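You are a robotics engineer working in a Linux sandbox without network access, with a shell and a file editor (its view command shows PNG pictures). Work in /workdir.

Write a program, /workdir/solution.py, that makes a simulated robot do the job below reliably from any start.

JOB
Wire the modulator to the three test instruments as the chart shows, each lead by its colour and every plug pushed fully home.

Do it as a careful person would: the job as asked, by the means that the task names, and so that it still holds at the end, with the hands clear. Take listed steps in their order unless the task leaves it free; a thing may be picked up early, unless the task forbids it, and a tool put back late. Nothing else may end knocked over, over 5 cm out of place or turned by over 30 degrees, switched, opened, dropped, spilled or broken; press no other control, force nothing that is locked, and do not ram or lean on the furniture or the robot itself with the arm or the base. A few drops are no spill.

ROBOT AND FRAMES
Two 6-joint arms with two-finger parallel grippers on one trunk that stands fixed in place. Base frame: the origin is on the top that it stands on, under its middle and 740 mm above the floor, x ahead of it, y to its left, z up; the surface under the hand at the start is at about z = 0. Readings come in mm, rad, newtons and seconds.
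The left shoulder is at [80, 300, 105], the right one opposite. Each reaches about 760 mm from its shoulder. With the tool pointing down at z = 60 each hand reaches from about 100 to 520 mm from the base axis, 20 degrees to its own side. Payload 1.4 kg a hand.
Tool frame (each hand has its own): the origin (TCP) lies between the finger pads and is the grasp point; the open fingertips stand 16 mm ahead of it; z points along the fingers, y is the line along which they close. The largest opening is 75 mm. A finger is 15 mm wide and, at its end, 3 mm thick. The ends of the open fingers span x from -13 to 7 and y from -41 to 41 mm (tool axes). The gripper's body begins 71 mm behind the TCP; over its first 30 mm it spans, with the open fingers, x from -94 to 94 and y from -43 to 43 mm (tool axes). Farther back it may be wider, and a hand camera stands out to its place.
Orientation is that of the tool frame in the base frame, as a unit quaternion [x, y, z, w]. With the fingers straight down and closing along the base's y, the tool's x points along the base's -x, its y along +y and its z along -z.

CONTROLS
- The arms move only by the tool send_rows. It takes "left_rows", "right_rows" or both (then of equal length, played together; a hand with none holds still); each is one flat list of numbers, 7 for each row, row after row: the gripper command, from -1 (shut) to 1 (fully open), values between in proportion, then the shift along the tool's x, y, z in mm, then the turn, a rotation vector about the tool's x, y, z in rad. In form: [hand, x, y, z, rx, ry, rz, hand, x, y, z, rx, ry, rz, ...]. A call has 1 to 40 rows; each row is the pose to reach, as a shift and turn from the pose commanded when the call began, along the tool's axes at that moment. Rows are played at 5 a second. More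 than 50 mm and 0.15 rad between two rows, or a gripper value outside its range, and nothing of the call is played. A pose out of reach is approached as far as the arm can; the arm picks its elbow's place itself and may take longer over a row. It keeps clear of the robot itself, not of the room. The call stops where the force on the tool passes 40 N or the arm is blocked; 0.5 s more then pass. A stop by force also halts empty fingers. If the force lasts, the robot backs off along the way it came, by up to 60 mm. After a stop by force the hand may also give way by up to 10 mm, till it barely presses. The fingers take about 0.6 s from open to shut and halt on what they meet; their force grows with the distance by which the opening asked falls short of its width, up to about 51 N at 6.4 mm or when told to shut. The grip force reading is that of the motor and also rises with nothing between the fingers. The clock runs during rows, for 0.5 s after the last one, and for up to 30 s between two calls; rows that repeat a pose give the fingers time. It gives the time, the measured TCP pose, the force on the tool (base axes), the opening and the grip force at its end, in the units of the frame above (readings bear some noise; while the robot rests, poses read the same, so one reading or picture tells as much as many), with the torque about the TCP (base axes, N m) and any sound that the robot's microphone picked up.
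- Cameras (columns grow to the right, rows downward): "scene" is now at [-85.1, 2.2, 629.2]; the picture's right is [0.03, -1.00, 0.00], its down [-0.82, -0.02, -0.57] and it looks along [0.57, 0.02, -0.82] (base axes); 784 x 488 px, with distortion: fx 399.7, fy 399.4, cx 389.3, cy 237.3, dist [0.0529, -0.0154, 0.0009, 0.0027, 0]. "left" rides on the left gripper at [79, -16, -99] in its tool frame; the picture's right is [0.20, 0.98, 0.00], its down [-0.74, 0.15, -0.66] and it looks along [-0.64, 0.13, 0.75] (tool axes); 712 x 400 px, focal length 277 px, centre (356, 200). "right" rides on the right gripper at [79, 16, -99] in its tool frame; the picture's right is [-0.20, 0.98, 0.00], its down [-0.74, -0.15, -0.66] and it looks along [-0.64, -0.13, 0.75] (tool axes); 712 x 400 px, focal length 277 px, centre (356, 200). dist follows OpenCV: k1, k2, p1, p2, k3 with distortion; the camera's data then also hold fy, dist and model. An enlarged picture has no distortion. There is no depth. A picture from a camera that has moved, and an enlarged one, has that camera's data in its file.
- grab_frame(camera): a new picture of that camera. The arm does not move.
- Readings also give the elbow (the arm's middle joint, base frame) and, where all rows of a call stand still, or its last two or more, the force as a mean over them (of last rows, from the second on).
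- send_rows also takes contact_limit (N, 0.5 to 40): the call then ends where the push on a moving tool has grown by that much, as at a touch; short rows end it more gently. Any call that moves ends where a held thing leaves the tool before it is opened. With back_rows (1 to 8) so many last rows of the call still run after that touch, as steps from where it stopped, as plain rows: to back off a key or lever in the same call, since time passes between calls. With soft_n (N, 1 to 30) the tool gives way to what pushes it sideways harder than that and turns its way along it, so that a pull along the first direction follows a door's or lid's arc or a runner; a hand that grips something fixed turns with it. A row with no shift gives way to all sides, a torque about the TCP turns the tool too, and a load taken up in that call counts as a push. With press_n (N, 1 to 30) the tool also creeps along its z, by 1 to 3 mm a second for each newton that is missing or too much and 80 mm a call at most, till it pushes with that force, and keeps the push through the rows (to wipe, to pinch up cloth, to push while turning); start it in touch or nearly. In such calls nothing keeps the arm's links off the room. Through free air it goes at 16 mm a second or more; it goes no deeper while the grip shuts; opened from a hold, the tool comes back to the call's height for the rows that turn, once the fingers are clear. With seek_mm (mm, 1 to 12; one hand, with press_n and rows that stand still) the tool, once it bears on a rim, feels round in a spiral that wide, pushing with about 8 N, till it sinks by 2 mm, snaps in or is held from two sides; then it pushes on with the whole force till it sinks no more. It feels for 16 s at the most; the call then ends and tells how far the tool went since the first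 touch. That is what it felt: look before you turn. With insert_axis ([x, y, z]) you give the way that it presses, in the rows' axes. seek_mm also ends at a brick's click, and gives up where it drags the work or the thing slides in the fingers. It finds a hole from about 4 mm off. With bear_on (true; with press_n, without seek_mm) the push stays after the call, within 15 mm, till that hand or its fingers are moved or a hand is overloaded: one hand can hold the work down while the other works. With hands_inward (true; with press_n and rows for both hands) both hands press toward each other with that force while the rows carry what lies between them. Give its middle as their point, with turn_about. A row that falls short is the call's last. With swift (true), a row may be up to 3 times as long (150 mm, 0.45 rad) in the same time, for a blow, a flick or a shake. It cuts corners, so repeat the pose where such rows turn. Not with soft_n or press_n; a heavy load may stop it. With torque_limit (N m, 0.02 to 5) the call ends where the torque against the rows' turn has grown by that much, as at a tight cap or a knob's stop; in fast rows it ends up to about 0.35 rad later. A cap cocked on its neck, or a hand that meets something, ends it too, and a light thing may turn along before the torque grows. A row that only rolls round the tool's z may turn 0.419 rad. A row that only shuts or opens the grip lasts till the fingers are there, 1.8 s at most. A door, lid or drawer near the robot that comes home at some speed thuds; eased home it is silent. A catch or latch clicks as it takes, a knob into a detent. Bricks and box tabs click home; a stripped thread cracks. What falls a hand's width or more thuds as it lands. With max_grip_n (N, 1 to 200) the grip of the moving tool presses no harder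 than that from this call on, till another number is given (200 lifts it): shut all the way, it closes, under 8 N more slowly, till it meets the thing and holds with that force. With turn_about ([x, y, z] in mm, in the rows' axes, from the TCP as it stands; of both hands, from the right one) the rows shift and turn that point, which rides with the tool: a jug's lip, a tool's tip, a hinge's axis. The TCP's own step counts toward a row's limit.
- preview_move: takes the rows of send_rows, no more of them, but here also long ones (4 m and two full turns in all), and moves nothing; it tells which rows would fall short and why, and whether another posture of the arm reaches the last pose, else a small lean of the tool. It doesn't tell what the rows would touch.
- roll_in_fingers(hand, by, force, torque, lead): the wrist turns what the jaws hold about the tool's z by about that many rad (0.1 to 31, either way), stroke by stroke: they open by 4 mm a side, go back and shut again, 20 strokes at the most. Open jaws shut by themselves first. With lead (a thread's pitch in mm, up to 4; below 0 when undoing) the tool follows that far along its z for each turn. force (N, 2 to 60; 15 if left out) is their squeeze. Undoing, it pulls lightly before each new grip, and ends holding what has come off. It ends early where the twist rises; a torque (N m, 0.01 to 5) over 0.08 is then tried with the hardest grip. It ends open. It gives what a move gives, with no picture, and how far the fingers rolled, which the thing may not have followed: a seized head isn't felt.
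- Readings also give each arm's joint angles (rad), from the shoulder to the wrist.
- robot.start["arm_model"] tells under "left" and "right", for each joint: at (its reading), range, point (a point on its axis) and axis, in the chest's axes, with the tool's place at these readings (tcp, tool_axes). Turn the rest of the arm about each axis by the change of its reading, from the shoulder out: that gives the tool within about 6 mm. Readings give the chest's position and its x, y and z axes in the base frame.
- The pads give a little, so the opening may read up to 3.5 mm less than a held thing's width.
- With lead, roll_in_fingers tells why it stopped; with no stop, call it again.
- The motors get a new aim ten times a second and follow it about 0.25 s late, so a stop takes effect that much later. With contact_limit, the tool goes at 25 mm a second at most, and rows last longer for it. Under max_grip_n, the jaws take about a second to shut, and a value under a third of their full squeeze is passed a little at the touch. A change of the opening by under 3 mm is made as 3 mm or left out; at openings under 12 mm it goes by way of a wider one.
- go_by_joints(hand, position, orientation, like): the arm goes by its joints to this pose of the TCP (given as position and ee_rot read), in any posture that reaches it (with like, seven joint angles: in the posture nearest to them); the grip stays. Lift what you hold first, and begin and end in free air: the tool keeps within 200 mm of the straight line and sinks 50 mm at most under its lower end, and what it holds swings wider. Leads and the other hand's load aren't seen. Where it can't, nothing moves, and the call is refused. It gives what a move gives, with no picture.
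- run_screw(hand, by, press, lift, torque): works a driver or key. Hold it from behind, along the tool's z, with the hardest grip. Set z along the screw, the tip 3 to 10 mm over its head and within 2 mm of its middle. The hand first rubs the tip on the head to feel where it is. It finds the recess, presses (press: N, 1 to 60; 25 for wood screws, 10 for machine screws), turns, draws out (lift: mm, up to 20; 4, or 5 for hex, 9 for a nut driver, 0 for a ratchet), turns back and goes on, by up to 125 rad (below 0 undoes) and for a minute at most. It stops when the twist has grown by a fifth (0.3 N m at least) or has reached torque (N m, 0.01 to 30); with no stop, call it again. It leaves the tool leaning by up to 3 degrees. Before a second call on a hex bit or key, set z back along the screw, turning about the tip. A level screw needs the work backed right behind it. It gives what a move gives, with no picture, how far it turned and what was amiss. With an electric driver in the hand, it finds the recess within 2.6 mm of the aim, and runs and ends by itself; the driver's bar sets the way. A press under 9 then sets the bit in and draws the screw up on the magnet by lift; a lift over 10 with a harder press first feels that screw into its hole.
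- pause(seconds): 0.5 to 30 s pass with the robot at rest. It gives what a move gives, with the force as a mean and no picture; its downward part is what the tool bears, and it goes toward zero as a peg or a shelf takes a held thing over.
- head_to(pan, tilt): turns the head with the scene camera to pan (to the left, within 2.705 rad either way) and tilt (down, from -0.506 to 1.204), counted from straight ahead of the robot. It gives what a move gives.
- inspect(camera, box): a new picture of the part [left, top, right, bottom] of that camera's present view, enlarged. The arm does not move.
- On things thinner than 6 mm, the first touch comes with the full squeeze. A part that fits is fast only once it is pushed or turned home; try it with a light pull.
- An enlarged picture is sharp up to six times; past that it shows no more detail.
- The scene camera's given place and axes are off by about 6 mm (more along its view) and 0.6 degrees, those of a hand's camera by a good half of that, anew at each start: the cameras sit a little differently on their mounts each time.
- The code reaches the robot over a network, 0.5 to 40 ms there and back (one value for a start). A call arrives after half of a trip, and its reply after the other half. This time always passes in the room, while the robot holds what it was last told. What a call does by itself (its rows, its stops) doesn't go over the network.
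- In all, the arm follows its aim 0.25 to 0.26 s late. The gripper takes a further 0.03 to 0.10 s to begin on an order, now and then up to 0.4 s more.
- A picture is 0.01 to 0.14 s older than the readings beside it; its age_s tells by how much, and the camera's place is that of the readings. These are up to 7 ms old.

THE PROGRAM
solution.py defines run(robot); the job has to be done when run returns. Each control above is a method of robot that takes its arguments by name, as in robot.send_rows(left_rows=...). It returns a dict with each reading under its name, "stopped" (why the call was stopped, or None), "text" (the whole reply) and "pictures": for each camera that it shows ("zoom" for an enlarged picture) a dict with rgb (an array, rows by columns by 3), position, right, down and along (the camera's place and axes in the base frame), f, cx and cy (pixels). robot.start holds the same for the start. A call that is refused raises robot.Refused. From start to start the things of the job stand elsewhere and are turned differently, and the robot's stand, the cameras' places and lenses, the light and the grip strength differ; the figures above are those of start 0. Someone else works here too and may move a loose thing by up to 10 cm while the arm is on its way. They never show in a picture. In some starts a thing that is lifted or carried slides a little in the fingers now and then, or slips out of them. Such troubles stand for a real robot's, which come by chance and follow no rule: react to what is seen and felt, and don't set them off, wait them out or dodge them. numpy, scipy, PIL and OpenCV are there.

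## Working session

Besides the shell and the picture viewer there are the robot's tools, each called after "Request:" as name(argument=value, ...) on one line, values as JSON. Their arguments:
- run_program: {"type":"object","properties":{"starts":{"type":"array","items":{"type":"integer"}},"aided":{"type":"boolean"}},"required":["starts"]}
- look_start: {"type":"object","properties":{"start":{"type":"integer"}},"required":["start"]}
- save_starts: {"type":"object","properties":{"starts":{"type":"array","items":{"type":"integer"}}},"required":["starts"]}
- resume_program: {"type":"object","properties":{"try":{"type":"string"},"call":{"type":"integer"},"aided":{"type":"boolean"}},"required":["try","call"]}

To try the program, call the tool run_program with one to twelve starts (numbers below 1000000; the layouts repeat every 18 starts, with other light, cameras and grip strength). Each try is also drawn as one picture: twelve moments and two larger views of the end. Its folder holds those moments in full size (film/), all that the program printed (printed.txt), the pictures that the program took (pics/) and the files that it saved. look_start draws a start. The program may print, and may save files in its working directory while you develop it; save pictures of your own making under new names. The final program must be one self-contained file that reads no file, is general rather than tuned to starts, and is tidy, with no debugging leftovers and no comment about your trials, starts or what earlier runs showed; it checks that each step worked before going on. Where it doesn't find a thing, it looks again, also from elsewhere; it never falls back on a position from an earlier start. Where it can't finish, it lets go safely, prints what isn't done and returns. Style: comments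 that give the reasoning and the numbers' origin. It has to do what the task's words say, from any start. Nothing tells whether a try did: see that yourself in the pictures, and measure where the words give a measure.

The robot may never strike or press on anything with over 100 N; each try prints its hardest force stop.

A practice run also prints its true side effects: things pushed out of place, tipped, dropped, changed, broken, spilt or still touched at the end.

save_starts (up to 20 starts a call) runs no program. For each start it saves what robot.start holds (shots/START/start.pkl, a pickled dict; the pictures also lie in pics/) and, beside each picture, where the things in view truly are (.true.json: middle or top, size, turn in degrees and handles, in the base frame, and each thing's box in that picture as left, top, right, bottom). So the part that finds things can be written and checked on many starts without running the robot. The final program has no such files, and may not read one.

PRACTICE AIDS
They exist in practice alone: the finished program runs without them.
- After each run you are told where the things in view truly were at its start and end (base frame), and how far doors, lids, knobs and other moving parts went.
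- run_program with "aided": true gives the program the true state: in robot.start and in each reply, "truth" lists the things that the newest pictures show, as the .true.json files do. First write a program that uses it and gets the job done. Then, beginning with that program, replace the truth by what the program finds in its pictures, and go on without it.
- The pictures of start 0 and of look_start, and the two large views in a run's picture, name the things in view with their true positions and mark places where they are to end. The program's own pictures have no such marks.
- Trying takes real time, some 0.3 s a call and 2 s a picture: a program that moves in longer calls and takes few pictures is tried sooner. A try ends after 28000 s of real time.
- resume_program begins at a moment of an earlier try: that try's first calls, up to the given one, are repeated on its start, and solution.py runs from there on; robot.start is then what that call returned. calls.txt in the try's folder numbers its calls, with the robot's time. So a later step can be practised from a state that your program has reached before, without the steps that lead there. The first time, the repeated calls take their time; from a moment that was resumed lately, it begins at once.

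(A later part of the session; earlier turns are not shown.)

```bash
cd /workdir && cat src/a_base.py src/d_arm.py
```

```text
from collections import namedtuple
from itertools import islice, product

import cv2
import numpy as np
from scipy.ndimage import gaussian_filter1d, map_coordinates, median_filter
from scipy.spatial.transform import Rotation

# ---------------------------------------------------------------- poses (4 x 4, mm)

def turn(rotvec):
    return cv2.Rodrigues(np.asarray(rotvec, float))[0]


def rotvec(R):
    return Rotation.from_matrix(R).as_rotvec()


def pose(p=(0, 0, 0), R=np.eye(3)):
    T = np.eye(4)
    T[:3, :3], T[:3, 3] = R, p
    return T


def flat_pose(x, y, z, yaw=0.0):
    return pose((x, y, z), turn((0, 0, yaw)))


def inv(T):
    return pose(-T[:3, :3].T @ T[:3, 3], T[:3, :3].T)


def apply(T, P):
    return np.asarray(P, float) @ T[:3, :3].T + T[:3, 3]


def shifted(T, d):
    return pose(d) @ T


def heading(T):
    return np.arctan2(T[1, 0], T[0, 0])


def gap(A, B):
    """Distance and angle between two poses."""
    return np.linalg.norm(A[:3, 3] - B[:3, 3]), np.linalg.norm(rotvec(A[:3, :3].T @ B[:3, :3]))


def between(A, B, s):
    w = rotvec(A[:3, :3].T @ B[:3, :3])
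    return pose(A[:3, 3] + s * (B[:3, 3] - A[:3, 3]), A[:3, :3] @ turn(s * w))


def unit(v):
    return v / (np.linalg.norm(v, axis=-1, keepdims=True) + 1e-12)


def grid(*ranges):
    return np.array(list(product(*ranges)), float)


def leaning(lean):
    """Tool axes with the fingers leaning forward (+x) by this angle from straight down."""
    return turn((0, -lean, 0)) @ np.diag([-1.0, 1.0, -1.0])


# ---------------------------------------------------------------- pictures

class View:
    """A picture with its lens. T is the camera's pose in the base frame, as far as it is known."""

    def __init__(self, picture):
        self.rgb = np.asarray(picture["rgb"], np.float32)
        self.size = np.array(self.rgb.shape[1::-1])
        self.f = np.array([picture["f"], picture.get("fy", picture["f"])], float)
        self.centre = np.array([picture["cx"], picture["cy"]], float)
        self.dist = picture.get("dist")
        axes = np.stack([picture["right"], picture["down"], picture["along"]], 1)
        self.T = pose(picture["position"], Rotation.from_matrix(axes).as_matrix())

    def pixels(self, Q):
        """Pixels of points in the camera's frame; those behind the camera land far outside."""
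        xy = np.clip(Q[..., :2] / np.maximum(Q[..., 2:], 1e-3), -3, 3)
        if self.dist is not None:
            k1, k2, p1, p2, k3 = self.dist
            x, y = xy[..., 0], xy[..., 1]
            r = np.minimum(x * x + y * y, 3.0)
            s = 1 + r * (k1 + r * (k2 + r * k3))
            xy = np.stack([x * s + 2 * p1 * x * y + p2 * (r + 2 * x * x),
                           y * s + p1 * (r + 2 * y * y) + 2 * p2 * x * y], -1)
        return xy * self.f + self.centre

    def project(self, P):
        return self.pixels(apply(inv(self.T), P))

    def inside(self, uv, margin=0):
        return ((uv > margin) & (uv < self.size - margin)).all(-1)

    def box_round(self, uv):
        """The smallest part of the picture, of its own shape, that holds these pixels; sharp to six times."""
        low, high = np.clip(uv.min(0), 0, self.size), np.clip(uv.max(0), 0, self.size)
        half = max(((high - low) / self.size).max(), 1 / 6) * self.size / 2
        middle = np.clip((low + high) / 2, half, self.size - half)
        return [int(round(v)) for v in (*(middle - half), *(middle + half))]

    def sample(self, image, P):
        """The image at a grid of points in the base frame."""
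        uv = (self.project(P) - 0.5).astype(np.float32)
        return cv2.remap(image, uv[..., 0], uv[..., 1], cv2.INTER_LINEAR)


def blur(image, sigma):
    return cv2.GaussianBlur(np.asarray(image, np.float32), (0, 0), sigma)


def edge_frame(view, C, outline):
    """Pixels and picture normals of an outline (points, tangents, bright sides) at pose C in the camera."""
    P, tangent, bright = outline
    uv = view.pixels(apply(C, P))
    d = view.pixels(apply(C, P + 0.1 * tangent)) - uv
    n = unit(np.stack([-d[:, 1], d[:, 0]], 1))
    return uv, n * np.sign(((view.pixels(apply(C, P + 0.1 * bright)) - uv) * n).sum(1))[:, None]


def edge_strength(image, uv, n, s):
    """How steeply the image changes at distances s along each normal.

    In an image of one channel only a rise counts. In a colour image any change does, and neighbouring
    profiles are averaged against the grain.
    """
    along = np.arange(-3, 4, 1.5) if image.ndim == 3 else np.zeros(1)
    at = uv[:, None, None] + s[:, None, None] * n[:, None, None] + along[:, None] * n[:, None, None, ::-1] * (-1, 1) - 0.5
    profiles = [map_coordinates(channel, [at[..., 1], at[..., 0]], order=1, cval=np.nan).mean(2)
                for channel in np.atleast_3d(image).transpose(2, 0, 1)]
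    slopes = gaussian_filter1d(profiles, 1.5, axis=2, order=1) / (s[1] - s[0])
    return np.sqrt((slopes ** 2).mean(0)) if image.ndim == 3 else slopes[0]


def find_edges(image, uv, n, reach, floor):
    """Along each normal, the clearest edge within reach, to a fraction of a pixel."""
    s = np.arange(-reach - 1, reach + 1.01, 0.25)
    slope = edge_strength(image, uv, n, s)
    seen = np.isfinite(slope).all(1)
    slope = np.nan_to_num(slope)
    k = np.argmax(slope[:, 4:-4], 1) + 4
    a, b, c = (slope[np.arange(len(k)), k + i] for i in (-1, 0, 1))
    offset = s[k] + 0.125 * (a - c) / np.minimum(a - 2 * b + c, -1e-9)
    return seen & (b > floor) & (b >= a) & (b >= c), uv + n * offset[:, None], seen


def fit_outline(view, image, outline_at, C, prior, sigma, reaches, floor, pivot=(0, 0, 0)):
    """Move a thing's pose in the camera, C, until its outline lies on the picture's edges.

    prior is the pose expected and sigma its spread (three turns about pivot, three shifts, in the
    thing's axes). Returns the pose, and for each outline point whether it lies on an edge and
    whether it is in the picture.
    """
    base = prior @ pose(pivot)
    D = inv(base) @ C @ pose(pivot)
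    x = np.r_[rotvec(D[:3, :3]), D[:3, 3]]
    weight = 1 / np.asarray(sigma, float)

    def at(x):
        return base @ pose(x[3:], turn(x[:3])) @ inv(pose(pivot))

    for reach in reaches:
        outline = outline_at(at(x))
        uv, n = edge_frame(view, at(x), outline)
        found, edge, seen = find_edges(image, uv, n, reach, floor)

        def misfit(x):
            return ((view.pixels(apply(at(x), outline[0])) - edge) * n).sum(1)

        for _ in range(4):
            r = misfit(x)
            J = np.stack([(misfit(x + d) - r) / 1e-4 for d in 1e-4 * np.eye(6)], 1)
            # Cauchy weights; neighbouring points err together, so each counts as good to half the reach.
            w = found / (1 + (4 * r / reach) ** 2) / (reach / 2) ** 2
            x = x - np.linalg.solve(J.T @ (J * w[:, None]) + np.diag(weight ** 2),
                                    J.T @ (w * r) + weight ** 2 * x)
    return at(x), found & (np.abs(misfit(x)) < 0.4 * reaches[-1]), seen


def best_shifts(view, image, outline_at, guesses, reach):
    """For each guessed pose in the camera, the shift across the view that best lays the outline on edges."""
    soft = blur(image, 1.3)
    g = (cv2.Sobel(soft, cv2.CV_32F, 1, 0) + 1j * cv2.Sobel(soft, cv2.CV_32F, 0, 1)) / 8
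    # Squaring a direction as a complex number makes a rise and a fall count alike.
    power = 2 if image.ndim == 3 else 1
    g = (g ** 2).mean(2) / ((np.abs(g) ** 2).mean(2) + 0.012 ** 2) if power == 2 else g / (np.abs(g) + 0.02)
    g = np.pad([g.real, g.imag], ((0, 0), (2 * reach, 2 * reach), (2 * reach, 2 * reach))).astype(np.float32)
    results = []
    for C in guesses:
        outline = outline_at(C)
        uv, n = edge_frame(view, C, outline)
        keep = view.inside(uv, 1 - reach)
        votes = np.zeros((2 * reach + 1,) * 2, np.float32)
        for (u, v), d in zip(uv[keep].astype(int) + reach, (n[keep] @ (1, 1j)) ** power):
            window = g[:, v:v + 2 * reach + 1, u:u + 2 * reach + 1]
            votes += float(d.real) * window[0] + float(d.imag) * window[1]
        v, u = np.array(np.unravel_index(votes.argmax(), votes.shape)) - reach
        depth = apply(C, outline[0][keep])[:, 2].sum() / max(keep.sum(), 1)
        results.append((votes.max(), shifted(C, (*(depth * np.array([u, v]) / view.f), 0))))
    return [C for _, C in sorted(results, key=lambda r: -r[0])]


def brightness(view):
    """Logarithmic, so that an edge is as steep in shade as in light."""
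    return np.log(blur(view.rgb[..., 1], 0.6) + 10)


# ---------------------------------------------------------------- the arms

JOINTS = [0, 1, 3, 4, 5, 6]     # the readings list seven joints, of which the third never moves
JOINT_STIFFNESS = np.array([260, 220, 220, 15.6, 13.6, 10])     # N m/rad, from pressing on a fixed thing
FULL_OPENING = 75.0
TRAVEL_HEIGHT = 130.0           # of the TCP: the tallest case, the fingertips ahead of it and a margin


class Setback(Exception):
    """A step did not work; the hand withdraws and the job is planned afresh."""


class Chain:
    """An arm's kinematics, from the robot's own description."""

    def __init__(self, model, chest):
        self.at = np.array(model["at"])[JOINTS]
        self.low, self.high = np.array(model["range"])[JOINTS].T
        self.points = apply(chest, np.array(model["point"])[JOINTS])
        self.axes = unit(np.array(model["axis"])[JOINTS]) @ chest[:3, :3].T
        self.tool = chest @ pose(model["tcp"], Rotation.from_matrix(np.array(model["tool_axes"]).T).as_matrix())

    def forward(self, q):
        """The tool's pose, and each joint's place and axis."""
        R, t, points, axes = np.eye(3), np.zeros(3), [], []
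        for axis, point, angle in zip(self.axes, self.points, q - self.at):
            points.append(R @ point + t)
            axes.append(R @ axis)
            r = turn(axis * angle)
            R, t = R @ r, t + R @ (point - r @ point)
        return pose(t, R) @ self.tool, np.array(points), np.array(axes)

    def solve(self, T, q=None):
        """Joint angles for a pose, or None where it is out of reach."""
        q = self.at if q is None else q
        for _ in range(40):
            now, points, axes = self.forward(q)
            error = np.r_[(T[:3, 3] - now[:3, 3]) / 200, cv2.Rodrigues(T[:3, :3] @ now[:3, :3].T)[0].ravel()]
            if np.abs(error).max() < 1e-3:
                return q
            J = np.r_[np.cross(axes, now[:3, 3] - points).T / 200, axes.T]
            step = J.T @ np.linalg.solve(J @ J.T + 1e-3 * np.eye(6), error)
            q = np.clip(q + step / max(1, np.abs(step).max() / 0.3), self.low, self.high)
        return None

    def slack(self, q):
        """How far the joints are from their stops."""
        return -1.0 if q is None else min((q - self.low).min(), (self.high - q).min())

    def wound_up(self, q, force, point):
        """The angles to command so that the soft joints stay at q and press with this force at this point."""
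        _, points, axes = self.forward(q)
        return q + np.cross(axes, point - points) @ force / 1000 / JOINT_STIFFNESS


def hand_points(opening):
    """Points on the fingers (measured from pictures), the gripper's body (as given) and the wrist; tool frame."""
    plate = [(x, z) for z in np.arange(FINGER_END, -55, -8)
             for x in np.linspace(FINGER_REAR, np.interp(z, (-50, -31, 16), (-94, -53, -7)), 6)]
    fingers = [(x, side * (opening / 2 + finger_thickness(z)), z) for x, z in plate for side in (1, -1)]
    return np.r_[fingers, grid(np.linspace(-94, 94, 9), (-43, 0, 43), (-71, -101)), grid((-90, 5), (-50, 50), (-170, -280))]


class Hand:
    """One arm with its camera. Poses given to it and told by it are true ones, unless called read."""

    def __init__(self, robot, name, readings):
        self.robot, self.name, self.readings = robot, name, readings
        self.side = 1 if name == "left" else -1
        self.other = None
        start = robot.start
        chest = pose(start["chest position"], Rotation.from_matrix(np.array(start["chest axes"]).T).as_matrix())
        self.chain = Chain(start["arm_model"][name], chest)
        self.lens = View(start["pictures"][name])
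        self.mount = inv(self.read()) @ self.lens.T
        self.command = self.read()
        self.opening = FULL_OPENING
        self.limits = {}                    # for send_rows
        self.snaps = 0
        self.sightings = []
        self.offsets = np.zeros(9)          # six joints' zero errors and a shift of the whole arm
        self.rest = np.zeros(3), np.eye(4)  # where it was last sighted, and what the offsets left unexplained there

    # ------------------------------------------------------------ where it is

    def reading(self, key):
        return np.array(self.readings[f"{self.name}_{key}"], float)

    def read(self):
        return pose(self.reading("position"), Rotation.from_quat(self.reading("ee_rot")).as_matrix())

    def joints(self):
        return self.reading("joint angles")[JOINTS]

    def error(self, q):
        """The true tool pose in the frame of the read one, at these read angles."""
        read = self.chain.forward(q)[0]
        true = shifted(self.chain.forward(q + self.offsets[:6])[0], self.offsets[6:])
        place, rest = self.rest
        return inv(read) @ true @ between(np.eye(4), rest, np.exp(-np.sum((read[:3, 3] - place) ** 2) / 150 ** 2))

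    def tool(self):
        return self.read() @ self.error(self.joints())

    def as_read(self, T):
        """What the readings will say when the tool is truly at T."""
        q = self.chain.solve(T)
        return T @ inv(self.error(self.joints() if q is None else q - self.offsets[:6]))

    def sighted(self, true):
        """Learn from a true pose that the camera found: joint errors for everywhere, the rest for near here."""
        q, here = self.joints(), self.chain.forward(self.joints())[0][:3, 3]
        self.rest = here, np.eye(4)
        if all(np.linalg.norm(here - place) > 30 for place, _, _ in self.sightings[-1:]):
            now, (_, points, axes) = self.tool(), self.chain.forward(q + self.offsets[:6])
            # Least squares, with sightings good to 2 mm and 0.01 rad and errors of some 0.02 rad and 8 mm.
            A = np.block([[np.cross(axes, now[:3, 3] - points).T / 2, np.eye(3) / 2], [axes.T / 0.01, np.zeros((3, 3))]])
            miss = np.r_[(true[:3, 3] - now[:3, 3]) / 2, rotvec(true[:3, :3] @ now[:3, :3].T) / 0.01]
            self.sightings.append((here, A.T @ A, A.T @ (miss + A @ self.offsets)))
            _, normal, right = (sum(part) for part in zip(*self.sightings))
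            self.offsets = np.linalg.solve(normal + np.diag([0.02 ** -2] * 6 + [8 ** -2] * 3), right)
        self.rest = here, inv(self.tool()) @ true

    def spheres(self, camera):
        """Middles and radii of balls that cover the arm, with or without its camera."""
        T, points = self.tool(), hand_points(self.opening)[:162:3]
        base, shoulder, elbow, wrist = self.chain.forward(self.joints() + self.offsets[:6])[1][:4] + self.offsets[6:]
        line = [base * (1, 1, 0), shoulder, elbow, wrist, apply(T, (-40, 0, -100))]
        return ([(p, 52) for a, b in zip(line, line[1:]) for p in np.linspace(a, b, 6)]
                + [(p, 10 if z > -20 else 22) for p, z in zip(apply(T, points), points[:, 2])]
                + [(p, 36) for p in apply(T, np.linspace((0, 0, -110), self.mount[:3, 3] + (10, 0, -10), 4))] * camera)

    # ------------------------------------------------------------ moving

    def rows(self, poses):
        steps = [inv(self.command) @ T for T in poses]
        grip = 2 * self.opening / FULL_OPENING - 1
        return {f"{self.name}_rows": [float(v) for D in steps for v in (grip, *D[:3, 3], *rotvec(D[:3, :3]))]}

    def send(self, poses):
        """Play read poses as rows."""
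        for first in range(0, len(poses), 40):
            part = poses[first:first + 40]
            try:
                reply = self.robot.send_rows(**self.rows(part), **self.limits)
            except self.robot.Refused as refusal:
                raise Setback(f"move refused: {refusal}")
            self.readings.update(reply)
            self.snaps += "snap" in reply["text"]
            self.command = part[-1]
            # A row that falls short ends the call too, but is told in the text alone.
            if reply["stopped"] or "out of reach" in reply["text"]:
                # The robot then commands the measured pose, after a stop that of both hands.
                self.readings.update(self.robot.pause(seconds=0.5))
                for hand in (self, self.other) if reply["stopped"] else (self,):
                    hand.command = hand.read()
                raise Setback(reply["stopped"] or "out of reach")

    def follow(self, poses, step=30.0):
        """Go through read poses in straight lines, easing in and out."""
        poses = [self.command] + list(poses)
        lengths = [max(d / step, a / min(0.004 * step, 0.13), 1e-6) for d, a in map(gap, poses, poses[1:])]
        marks = np.r_[0, np.cumsum(lengths)]
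        count = int(np.ceil(marks[-1] + min(1.5, marks[-1] / 2)))
        speed = np.minimum(1, (0.5 + np.minimum(np.arange(count), np.arange(count)[::-1])) / 1.5)
        rows = []
        for s in np.cumsum(speed) / speed.sum() * marks[-1]:
            k = min(np.searchsorted(marks, s, "right"), len(lengths)) - 1
            rows.append(between(poses[k], poses[k + 1], (s - marks[k]) / lengths[k]))
        self.send(rows + [poses[-1]])

    def go(self, *poses, step=30.0):
        self.follow([self.as_read(T) for T in poses], step)

    def route(self, start, goal, height=TRAVEL_HEIGHT):
        """Up to this height, across, and down. Across goes by the joints, so that it stays in reach."""
        ends = []
        for T in (start, goal):
            raised = (shifted(T, (0, 0, up)) for up in np.linspace(max(0, height - T[2, 3]), 0, 5))
            ends.append(next((q for q in map(self.chain.solve, raised) if q is not None), self.joints()))
        across = [self.chain.forward(q)[0] for q in np.linspace(*ends, 13)]
        floors = np.linspace(min(across[0][2, 3], height), min(across[-1][2, 3], height), 13)
        return [shifted(T, (0, 0, max(0, floor - T[2, 3]))) for T, floor in zip(across, floors)] + [goal]

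    def travel(self, goal, height=TRAVEL_HEIGHT, step=40.0):
        goal = self.as_read(goal)
        self.follow(self.route(self.command, goal, height), step)
        # Sag explains 22 mm. A hooked cord holds the soft arm back by more than that with hardly any force.
        distance, angle = gap(self.read(), goal)
        if distance > 25 or angle > 0.12:
            raise Setback("the arm does not get to its place")

    def swing_to(self, goal):
        """Go by the joints to a pose high up. This does not build on the command reckoned so far, and so renews it."""
        self.follow([shifted(self.command, (0, 0, max(0, TRAVEL_HEIGHT - self.tool()[2, 3])))])
        goal = self.as_read(goal)
        like = np.insert(self.chain.solve(goal), 2, 0)
        self.readings.update(self.robot.go_by_joints(hand=self.name, position=goal[:3, 3].tolist(), like=like.tolist(),
                                                     orientation=Rotation.from_matrix(goal[:3, :3]).as_quat().tolist()))
        self.command = self.read() if self.readings["stopped"] else goal

    def reaches(self, *poses):
        """Whether the arm can travel to the first pose and go on to the others without meeting the robot."""
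        poses = [self.as_read(T) for T in poses]
        try:
            reply = self.robot.preview_move(**self.rows(self.route(self.command, poses[0]) + poses[1:]))
        except self.robot.Refused:
            return False
        return "short" not in reply["text"]

    def nudge(self, T, gain=1.0, extra=np.eye(4)):
        """Add what is missing to the command, so that sag and friction are made up for."""
        now = self.tool()
        self.follow([self.command @ inv(now) @ between(now, T, gain) @ extra], step=15)

    def touch_down(self, T):
        """Lower the fingers over T until they rest on the mat: the soft arm then no longer follows."""
        behind, force = 0.0, self.reading("contact_force")[2]
        for _ in range(8):
            z = self.tool()[2, 3]
            self.nudge(pose((*T[:2, 3], z - 3), T[:3, :3]))
            behind = max(0.0, behind + 2.5 - (z - self.tool()[2, 3]))
            if behind > 3.5 or self.reading("contact_force")[2] > force + 12:
                return

    def wind_up(self, force, point):
        """The change of command that presses with this much more force at a point."""
        q = self.joints()
        return inv(self.chain.forward(q)[0]) @ self.chain.forward(self.chain.wound_up(q, force, point))[0]

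    def grip(self, opening):
        self.opening = opening
        self.send([self.command] * (3 if opening else 4))

    def look(self, at=None, radius=30.0):
        """A picture; with at, one enlarged to this radius round that point."""
        camera = self.tool() @ self.mount
        if at is None:
            picture = self.robot.grab_frame(camera=self.name)["pictures"][self.name]
        else:
            Q = apply(inv(camera), at)
            half = radius * self.lens.f[0] / max(Q[2], 30)
            box = self.lens.box_round(self.lens.pixels(Q) + [[-half], [half]])
            picture = self.robot.inspect(camera=self.name, box=box)["pictures"]["zoom"]
        view = View(picture)
        view.T = camera
        return view
```

```bash
cd /workdir && sed -n 205,305p src/f_job.py
```

```text
                    # The end that leaves the less slack goes first; slack cord bulges out over other leads.
                    if partner:
                        merit -= max(0, gap(plug.pose, partner.pose)[0] - gap(self.socket(k), partner.pose)[0]) / 150
                    yield merit, Move(plug, hand, GRASP, socket=k)

    def flat(self, T):
        """Place and heading in the row frame, each as x + iy."""
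        T = inv(self.row) @ T
        return complex(*T[:2, 3]), np.exp(1j * heading(T))

    def lying(self, place, way):
        return self.row @ flat_pose(place.real, place.imag, BODY_HALF, np.angle(way)) @ inv(MIDDLE)

    def other_end(self, colour, partner):
        """The pose of a lead's other plug, or None, and whether it is plugged in."""
        fixed = [self.socket(k) for k in self.wiring[colour] if k in self.plugged]
        return fixed[0] if fixed else partner and partner.pose, bool(fixed)

    def spots(self, survey, plug, partner):
        """Bare places from which the plug could go straight to a socket, those that ask least of the cord first."""
        sockets = self.open_sockets(plug.colour)
        x, y, yaw = grid(range(-290, -60, 20), range(-275, 276, 25), np.radians(range(-162, 163, 18))).T
        places, ways, (place, way) = x + 1j * y, np.exp(1j * yaw), self.flat(plug.pose @ MIDDLE)
        # The cord is springy: a plug best stays where it is laid if it is swung round the lead's other end.
        other, fixed = self.other_end(plug.colour, partner)
        anchor = place - CORD_LENGTH * way if other is None else self.flat(other @ pose((-45, 0, 0)))[0]
        chords, chord = places - anchor, place - anchor
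        room = survey.at(survey.room, on_mat(places[:, None] + ways[:, None] * (-16, 0, 19), BODY_HALF)).min(1)
        costs = (np.abs(places - place) / 130 + 1.5 * np.abs(np.angle(ways * chord / (way * chords + 1e-9)))
                 + np.maximum(0, abs(chord) - np.abs(chords)) / 100 + np.maximum(0, 28 - room) / 5)
        allowed = (np.abs(places - place) > 35) & (x + self.row[0, 3] > 150)
        if fixed:
            allowed &= np.abs(chords) < max(CORD_LENGTH - 50, abs(chord))
        # The cord may still turn the plug when it is let go; where it has done so before, more is allowed for.
        again = any(move.spot is not None and gap(move.spot @ MIDDLE, plug.pose @ MIDDLE)[0] < 25 for move in self.made)
        turns = np.array([0, -0.3, 0.3]) * (2 if again else 1)
        for i in np.flatnonzero(allowed)[np.argsort(costs[allowed])][:1500]:
            spot = self.lying(places[i], ways[i])
            hands = [hand for hand in self.hands if any(hand in self.serves[k] for k in sockets) and all(
                self.ease(hand, about_middle(spot, angles=(0, 0, turned)) @ GRASP) > 2 * MIN_SLACK for turned in turns)]
            if any(self.comes_down(hand, spot @ GRASP) for hand in hands):
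                yield spot

    def holds(self, survey, plug, by_cord=False):
        """The hands and grasps that could take a plug or a piece of cord just to move it, the best first."""
        def merit(hand, grasp):
            again = sum(move.hand is hand and np.allclose(move.grasp, grasp) for move in self.failed(plug, by_cord))
            crowding = survey.crowding(plug.colour, plug.pose, apply(grasp, (0, 0, FINGER_END))[0])
            G = plug.pose @ grasp
            return min(self.ease(hand, G), 0.3) + min(self.clearance(G), 12) / 40 - 0.2 * again - crowding

        holds = [(hand, grasp) for grasp in (CORD_GRASPS if by_cord else SHIFTING_GRASPS) for hand in self.hands
                 if self.ease(hand, plug.pose @ grasp) > MIN_SLACK / 2]
        return (hold for hold in sorted(holds, key=lambda hold: -round(merit(*hold), 1)) if self.comes_down(hold[0], plug.pose @ hold[1]))

    def transfer(self, survey, plug, spots, by_cord=False):
        """The move to the first of these spots that one of the holds allows, or None."""
        holds = list(self.holds(survey, plug, by_cord))
        for spot in islice(spots, 25 if holds else 0):
            for hand, grasp in holds:
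                if self.ease(hand, spot @ grasp) > MIN_SLACK:
                    # The wrist must not take the long way round, which would wind the cord on the fingers.
                    route = hand.route(plug.pose @ grasp, spot @ grasp, 0)
                    swing = np.ptp(np.unwrap([heading(T @ inv(grasp)) for T in route]))
                    if swing < 3.3 and self.comes_down(hand, spot @ grasp):
                        return Move(plug, hand, grasp, spot=spot, by_cord=by_cord)
        return None

    def cord(self, survey, colour, plug, partner):
        """A lead's cord from this plug on (None: one that is not seen), and the length that is missing at the plug.

        It may run out of sight, so it is traced from both ends.
        """
        other, _ = self.other_end(colour, partner)
        forth, back = (np.zeros(0) if P is None else survey.trace(colour, P) for P in (plug and plug.pose, other))
        return (forth, 0) if len(forth) >= len(back) else (back[::-1], CORD_LENGTH - STEP * len(back))

    def border(self, colour):
        """The row's y beyond which the loops of leads that are yet to be plugged in to the left will lie."""
        left = [max(sockets) for other, sockets in self.wiring.items() if self.open_sockets(other) and max(sockets) < min(self.wiring[colour])]
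        return SOCKET_Y[max(left)] - 60 if left else np.inf

    def remoteness(self, places):
        """How far these places lie outside the part of the mat where a plug is easily taken."""
        trunk, *arms = (self.flat(pose(p))[0] for p in [np.zeros(3)] + [hand.chain.points[0] for hand in self.hands])
        beyond = [places.real + 90, np.abs(places.imag) - 230, 0.3 * (trunk.real + 210 - places.real), 160 - np.abs(places - trunk)]
        return np.maximum(0, beyond + [210 - np.abs(places - arm) for arm in arms]).sum(0)

    def pinned(self, survey, colour, cord, unseen):
        """How much of this cord has to come out from under other leads before its plug is carried off, or 0."""
        goal, length = complex(-110, SOCKET_Y[self.open_sockets(colour)].mean()), 0
        for other, along in survey.lying_over(colour, cord).items():
            # Carried back over that lead, the plug hooks it. That may pull it out, unless there is cord to spare.
            hooks = survey.at(survey.shares[other], on_mat(np.linspace(cord[0], goal, 300), BODY_HALF)).max() > 0.5
            place, ends = cord[max(0, int(along[0] / STEP))], -45 + 1j * SOCKET_Y[[k for k in self.wiring[other] if k in self.plugged]]
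            if unseen + along[0] < 20 or hooks and any(np.abs(goal - ends) > np.abs(place - ends) + unseen + along[0] - 40):
                length = max(length, along[-1], STEP)
        return length

    def handles(self, survey, colour, partner, cord, unseen, pinned):
        """Where a lead can be taken to draw its plug out: index along the cord, the piece, and whether that is cord."""
```

```bash
cd /workdir && cat src/e_survey.py src/e_insert.py
```

```text
# ---------------------------------------------------------------- colours and the chart

COLOURS = tuple(PIN_LENGTH)


def ramp(value, low, high):
    return np.clip((value - low) / (high - low), 0, 1)


def colour_shares(difference):
    """How much each pixel is of each lead's colour, from its log RGB less that of the green mat.

    Against the mat, (green, red less green, blue less green) measures about (0.5, 0.35, -1) on yellow,
    (0.55, 0.2, 0.1) on white, (-0.6, 1.1, 0) on red and (-0.6, 0.2, 0.1) on black. Shade changes the first alone;
    glare takes up to half off the others, and an overexposed yellow keeps only 0.15 of its lack of blue.
    """
    red, green, blue = np.moveaxis(difference, -1, 0)
    reddish = ramp(red - green, 0.42, 0.62)
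    yellow = np.maximum(ramp(green - blue, 0.17, 0.4), ramp(green - blue, 0.04, 0.13) * ramp(red, 0.15, 0.3)) * (1 - reddish)
    neutral = ramp(red + blue - 2 * green, 0.05, 0.15) * (1 - yellow - reddish)
    # A black plug's flanks mirror the mat, but are darker than any shadow on it.
    black = np.maximum(neutral * ramp(-green, 0.03, 0.25), ramp(-difference.max(-1), 0.5, 0.8))
    return {"yellow": yellow, "white": neutral * ramp(green, 0.05, 0.25), "red": reddish, "black": black}


def against_mat(view):
    """A close picture's log RGB less the mat's, which makes up the greenest third of it."""
    image = np.log(blur(view.rgb, 1.5) + 10)
    pixels = image[::6, ::6].reshape(-1, 3)
    greenness = pixels[:, 1] - pixels[:, [0, 2]].max(1)
    return image - np.median(pixels[greenness >= np.quantile(greenness, 0.67)], 0)


def pixels_at(image, uv):
    return np.stack([map_coordinates(channel, uv.T[::-1] - 0.5, order=1, mode="nearest") for channel in image.transpose(2, 0, 1)], -1)


def has_colour(view, C, colour):
    """Whether a plug at pose C in a hand's camera is of this colour; it may lie in the hand's shadow."""
    inside = pixels_at(against_mat(view), view.pixels(apply(C, grid(range(-26, -1, 4), (-4, 0, 4), (-4, 0, 4)))))
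    return max(colour_shares(inside + shade)[colour].mean() for shade in (0, 0.4)) > 0.35


def chart_plane(y, z):
    """Points of the row frame on the card that leans behind the instruments; a rough plane will do."""
    return np.stack([200 + 0.4 * (z - 133), y, z], -1)


def read_chart(view, row):
    """Each colour's two sockets, or None. The chart draws the ten sockets as grey discs, in their true order."""
    y, z = np.meshgrid(np.arange(300, -300, -0.5), np.arange(260, 60, -0.5))
    image = np.log(blur(view.sample(view.rgb, apply(row, chart_plane(y, z))), 1.0) + 10)
    grey = image.mean(2)
    # A disc is 13 mm wide and evenly grey, with lighter paper all round but for a line below it.
    core = cv2.getStructuringElement(cv2.MORPH_ELLIPSE, (15, 15))
    lightest, darkest = cv2.dilate(grey, core), cv2.erode(grey, core)
    around = np.min([np.roll(grey, (round(19 * np.sin(a)), round(19 * np.cos(a))), (0, 1))
                     for a in np.radians(range(-30, 211, 20))], 0)
    score = blur(around - 2 * lightest + darkest, 1.5)
    v, u = np.nonzero((score == cv2.dilate(score, np.ones((21, 21)))) & (score > 0.04))
    lines = [np.abs(v - v0 - slope * (u - u0)) < 6 for u0, v0 in zip(u, v) for slope in np.arange(-0.1, 0.1, 0.005)]
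    on_line = max(lines, key=np.sum, default=[])
    if np.sum(on_line) != len(SOCKET_Y):
        return None
    wiring = {colour: () for colour in COLOURS}
    for k, (u0, v0) in enumerate(sorted(zip(u[on_line], v[on_line]))):
        across = image[v0 + 18:v0 + 26, u0 - 18:u0 + 19].mean(0)
        across = across - (across[0] + across[-1]) / 2
        red, green, blue = across[16:21].mean(0)
        # The white line is hardly lighter than the paper, but it has a dark border as all lines do.
        if np.ptp(across[:, 1]) > 0.15:
            wiring["yellow" if green - blue > 0.4 else "red" if red - green > 0.4 else "black" if green < -0.6 else "white"] += (k,)
    return wiring if all(len(sockets) == 2 for sockets in wiring.values()) else None


# ---------------------------------------------------------------- the mat from above

AREA = np.array([(-420, -515), (-8, 430)])    # row frame: from the arms' bases to the fronts, and past both ends
# Places in a plug's frame by which it is known.
IN_BODY = grid(np.arange(-25, -2, 4.4), (0,), (-3, 3))
ON_RELIEF = grid((-32, -35, -38), (0,), (0,))
ON_CORD = grid((-42, -46, -50), (0,), (-2,))
ON_PIN = grid((5, 7, 9), (0,), (0,))
AHEAD = np.r_[grid((16, 20, 24), (-3, 3), (0,)), grid((3, 6), (-7, 7), (0,))]
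FLANK = np.r_[grid(np.arange(-26, 0, 5), (10,), (0,)), grid((-38, -42), (8,), (0,))]
CORD_LENGTH = 400.0     # between the plugs' sleeves
STEP = 5.0


def on_mat(places, z):
    """Points from places written as x + iy."""
    return np.stack([places.real, places.imag, np.full(places.shape, z)], -1)


def towed(chain, goals):
    """Where the joints of a chain on the mat end up when its first one is drawn straight to each of the goals."""
    chains = np.tile(chain, (len(goals), 1))
    for head in np.linspace(chain[0], goals, 16)[1:]:
        chains[:, 0] = head
        for k, length in enumerate(np.abs(np.diff(chain))):
            link = chains[:, k + 1] - chains[:, k]
            chains[:, k + 1] = chains[:, k] + link * np.minimum(1, length / (np.abs(link) + 1e-9))
    return chains


class Survey:
    """The mat at the plugs' height, 1 mm to a pixel, from pictures that were all taken from one place."""

    def __init__(self, row, views, spheres):
        """spheres: middles and radii that cover the robot, which hides what lies behind it."""
        self.row, self.eye = row, apply(inv(row), views[0].T[:3, 3])
        x, y = np.meshgrid(*map(np.arange, *AREA), indexing="ij")
        P = apply(row, np.stack([x, y, np.full(x.shape, BODY_HALF)], -1))
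        rgb, self.seen = np.zeros(P.shape, np.float32), np.zeros(x.shape, bool)
        for view in views:
            inside = view.inside(view.project(P), 2)
            rgb[inside] = view.sample(view.rgb, P)[inside]
            self.seen |= inside
        for x0, x1, y0, y1, _ in BESIDE:
            self.seen &= ~((x > x0) & (x < x1) & (y > y0) & (y < y1))
        rays = unit(P - views[0].T[:3, 3])
        for middle, radius in spheres:
            towards = middle - views[0].T[:3, 3]
            self.seen &= rays @ towards < np.sqrt(max(towards @ towards - radius ** 2, 0))
        image = np.log(blur(rgb, 0.8) + 10)
        image[~self.seen] = np.median(image[self.seen], 0) if self.seen.any() else 0
        # Light and shade vary over the mat, so each place is compared with the green round it.
        rough = image - cv2.resize(median_filter(image[8::16, 8::16], (11, 11, 1)), image.shape[1::-1])
        green = self.seen & (np.ptp(rough, axis=2) < 0.09)
        weight = cv2.erode(green.astype(np.float32), np.ones((7, 7))) * np.exp(3 * np.minimum(rough[..., 1], 0))
        mat = (blur(image * weight[..., None], 14) + 1e-3 * (image - rough)) / (blur(weight, 14)[..., None] + 1e-3)
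        self.shares = {colour: share * self.seen for colour, share in colour_shares(image - mat).items()}
        # The rim of red on green looks black, and so do the steel plates under the arms.
        plates = (np.abs(P[..., 0] - 60) < 50) & (np.abs(np.abs(P[..., 1]) - 300) < 115)
        self.shares["black"] *= ~plates * (1 - ramp(cv2.dilate(self.shares["red"], np.ones((5, 5))), 0, 0.5))
        self.grey = cv2.dilate(self.shares["white"] + self.shares["black"], np.ones((3, 3)))
        # How far each place is from what is hidden, and from that or any lead.
        self.open, self.room = (cv2.distanceTransform(free.astype(np.uint8), cv2.DIST_L2, 3)
                                for free in (self.seen, self.seen & (sum(self.shares.values()) < 0.5)))

    def apparent(self, Q):
        """Where points of the row frame appear from the camera."""
        return self.eye[:2] + (Q[..., :2] - self.eye[:2]) * (self.eye[2] - BODY_HALF) / (self.eye[2] - Q[..., 2:])

    def at(self, image, Q):
        return map_coordinates(image, np.moveaxis(self.apparent(Q) - AREA[0], -1, 0), order=1, output=float)

    def under(self, image, P, points):
        return self.at(image, apply(inv(self.row) @ P, points))

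    def likeness(self, share, middles, yaw):
        """How well a plug with this heading fits at each of these middles: about 1 for a clear one."""
        def mean(points, image=share):
            return self.at(image, middles[:, None] + apply(flat_pose(0, 0, 0, yaw) @ inv(MIDDLE), points)).mean(1)

        # Seen aslant, the body also covers some mat on either side of it.
        slant = (middles[0] - self.eye)[:2] @ (-np.sin(yaw), np.cos(yaw)) / self.eye[2]
        flank = FLANK + (0, 5 * abs(slant), 0)
        body = np.min([mean(IN_BODY + (0, y, 0)) for y in (-4.5, 0, 4.5)], 0)
        cord = np.max([mean(ON_CORD + (0, y, 0)) for y in (-4, -2, 0, 2, 4)], 0)
        return (body - 0.7 * np.maximum(mean(flank), mean(flank * (1, -1, 1))) - 0.4 * mean(AHEAD)
                + 0.3 * (mean(ON_RELIEF) - 1) + 0.2 * (cord - 1) + 0.2 * (mean(ON_PIN, self.grey) - 1))

    def plugs(self, colour):
        """How clear each of this colour's plugs is and its pose, the clearest first."""
        share = self.shares[colour]
        thick = blur(share, 4)      # a cord reaches 0.5 in this, a body over 0.8; larger things stay full in a wider blur
        peaks = np.argwhere((thick == cv2.dilate(thick, np.ones((11, 11)))) & (thick > 0.55) & (blur(share, 9) < 0.95))
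        found = []
        if colour == "black":       # a part of an arm may stand out of its cover
            share = np.maximum(share, ~self.seen)
        for peak in peaks:
            middles = grid(*(v + np.arange(-6, 7, 2) for v in peak + AREA[0]), (BODY_HALF,))
            yaws = np.radians(np.arange(0, 360, 7.5))
            scores = np.array([self.likeness(share, middles, yaw) for yaw in yaws])
            # Poses that fit nearly as well as the best are averaged.
            weights = np.maximum(scores - scores.max() + 0.1, 0)
            middle = np.average(middles, 0, weights.sum(0))
            yaw = np.angle(weights.sum(1) @ np.exp(1j * yaws))
            found.append((scores.max(), self.row @ flat_pose(*middle, yaw) @ inv(MIDDLE)))
        plugs = []
        for score, P in sorted(found, key=lambda f: -f[0]):
            if score > 0.2 and all(gap(P @ MIDDLE, Q @ MIDDLE)[0] > 14 for _, Q in plugs):
                plugs.append((score, P))
        return plugs

    def others(self, colour):
        return sum(share for other, share in self.shares.items() if other != colour)

    def crowding(self, colour, P, x):
        """The share that other leads take up of the place for fingers at x along this plug."""
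        return self.under(self.others(colour), P, grid(x + np.arange(-12, 13, 2), range(-16, 17, 2), (0,))).mean()

    def cord_at(self, colour, k):
        """How plainly a cord of this colour comes out of socket k; where that is hidden, it is taken to."""
        points = grid((-46, -50, -54), SOCKET_Y[k] + np.arange(-8, 9), (SOCKET_Z - 2,))
        return self.at(self.shares[colour] + ~self.seen, points).reshape(3, -1).max(1).mean()

    def trace(self, colour, P):
        """Follow the cord from a plug at P, under other cords too: places (row frame, x + iy) STEP apart."""
        own = blur(self.shares[colour], 1.2)
        either = np.maximum(own, 0.4 * blur(sum(self.shares.values()), 1.2))
        start, behind = self.apparent(apply(inv(self.row) @ P, [(-40, 0, 0), (-41, 0, 0)])) @ (1, 1j)
        places, way, blind = [start], behind - start, 0
        bends = np.radians(np.arange(-40, 41, 4))
        while len(places) < CORD_LENGTH / STEP and blind < 14:
            ways = way / abs(way) * np.exp(1j * bends)
            ahead = self.at(either, on_mat(places[-1] + ways[:, None] * np.arange(3, 16, 1.5), BODY_HALF))
            way = ways[np.argmax(ahead.mean(1) - 0.15 * bends ** 2)]
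            places.append(places[-1] + STEP * way)
            blind = blind + 1 if self.at(own, on_mat(np.array(places[-1:]), BODY_HALF)) < 0.3 else 0
        return np.array(places[:len(places) - blind])

    def lying_over(self, colour, cord):
        """Where other leads lie over a traced cord or its plug: for each, the distances from the plug's sleeve."""
        along = STEP * np.arange(-6, len(cord))
        cord = np.r_[cord[0] + (cord[0] - cord[1]) * np.arange(6, 0, -1), cord]
        offsets = np.arange(-2, 3)[:, None] + (-1.5j, 0, 1.5j)
        points = on_mat(cord[:, None, None] + np.gradient(cord)[:, None, None] / STEP * offsets, BODY_HALF)
        hidden = self.at(self.shares[colour], points).max(2) < 0.4
        over = {other: along[(hidden & (self.at(share, points[:, :, 1]) > 0.6)).any(1)] for other, share in self.shares.items()}
        return {other: at for other, at in over.items() if len(at)}


# ---------------------------------------------------------------- one plug into one socket

MAX_PUSH = 31.0     # N: the firmest plugs need 30, and one more step stays under the robot's stop at 40
FORCE_STEP = 4.0


class Insertion:
    """One try. S is the socket's pose, held the plug's in the tool frame, and sight finds the tool's true pose."""

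    def __init__(self, hand, S, held, pin, sight):
        self.hand, self.S, self.pin, self.sight = hand, S, pin, sight
        self.tip = held @ pose((pin, 0, 0))
        self.sag = np.eye(4)

    def place(self):
        """The pin's tip in the socket's frame."""
        return (inv(self.S) @ self.hand.tool() @ self.tip)[:3, 3]

    def aim(self, depth, y=0.0, z=0.0):
        return self.S @ pose((depth, y, z)) @ inv(self.tip)

    def steer(self, depth, gain):
        self.hand.nudge(self.aim(depth), gain)
        self.sight(self.hand)
        return self.place()

    def enter(self):
        """Bring the pin to the hole and on until it bears, steering by the camera."""
        self.hand.go(self.aim(-30), self.aim(-16), step=20)
        self.sight(self.hand)
        for depth in (-9, -6, -5, -5, -5):
            now = self.steer(depth, 0.85)
            if depth > -7 and np.hypot(*now[1:]) < 0.8:
                break
        self.sag = inv(self.hand.tool()) @ self.hand.command
        # The arm is so soft that a command 5 mm beyond a touch presses with only 2 or 3 N.
        behind, retreats = 0.0, 0
        for _ in range(22):
            # The joints slip in jerks. The hole's mouth centres a pin to 0.5 mm; one that bears farther out is on the rim.
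            if now[0] < 2 and retreats < 5 and np.hypot(*now[1:]) > (0.9 if behind > 2 else 1.8):
                now, behind, retreats = self.steer(min(now[0], -3) - behind, 0.85), 0.0, retreats + 1
            elif behind > 4.5:
                break
            else:
                before, now = now, self.steer(now[0] + 4, 0.75)
                behind = max(0.0, behind + 3 - (now[0] - before[0]))

    def push(self):
        """Push straight, harder step by step; returns whether the plug snapped home."""
        hand, along = self.hand, self.S[:3, 0]
        snaps, line = hand.snaps, self.place()
        before = line[0]
        for _ in range(14):
            now = self.place()
            # A pin beside the hole skids over the front; one that has gone on is held by the hole.
            skids = np.hypot(*(now - line)[1:]) > (4.5 if now[0] - line[0] < 4 else 9)
            if hand.snaps > snaps or skids or -hand.reading("contact_force") @ along > MAX_PUSH:
                break
            try:
                hand.nudge(self.aim(2 * now[0] - before, *line[1:]), 0.7, hand.wind_up(FORCE_STEP * along, self.S[:3, 3]))
            except Setback:
                break
            before = now[0]
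        return hand.snaps > snaps

    def relax(self, depth):
        """Take the strain out of the arm, which would otherwise jump when the fingers open."""
        self.hand.follow([self.aim(depth) @ self.sag], step=12)

    def comes_away(self):
        """Try the plug with a light pull."""
        start = self.place()[0]
        for _ in range(3):
            self.hand.nudge(self.aim(start - 4), 0.7, self.hand.wind_up(-0.75 * FORCE_STEP * self.S[:3, 0], self.S[:3, 3]))
            if self.place()[0] < start - 6:
                return True
        return False

    def run(self):
        """Whether the plug is home. If it is not, the pin is clear of the front again."""
        self.enter()
        for _ in range(3):
            if self.push():
                break
            depth = np.clip(self.place()[0] - 4, 0, self.pin)   # the hand gives by about 4 mm under the push
            self.relax(depth)
            if self.comes_away():
                self.relax(-18)
                return False
            # No snap, yet the socket holds it: it is pushed again, and what three full pushes don't move is home.
            self.relax(depth)
        self.relax(self.pin)
        return True
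```

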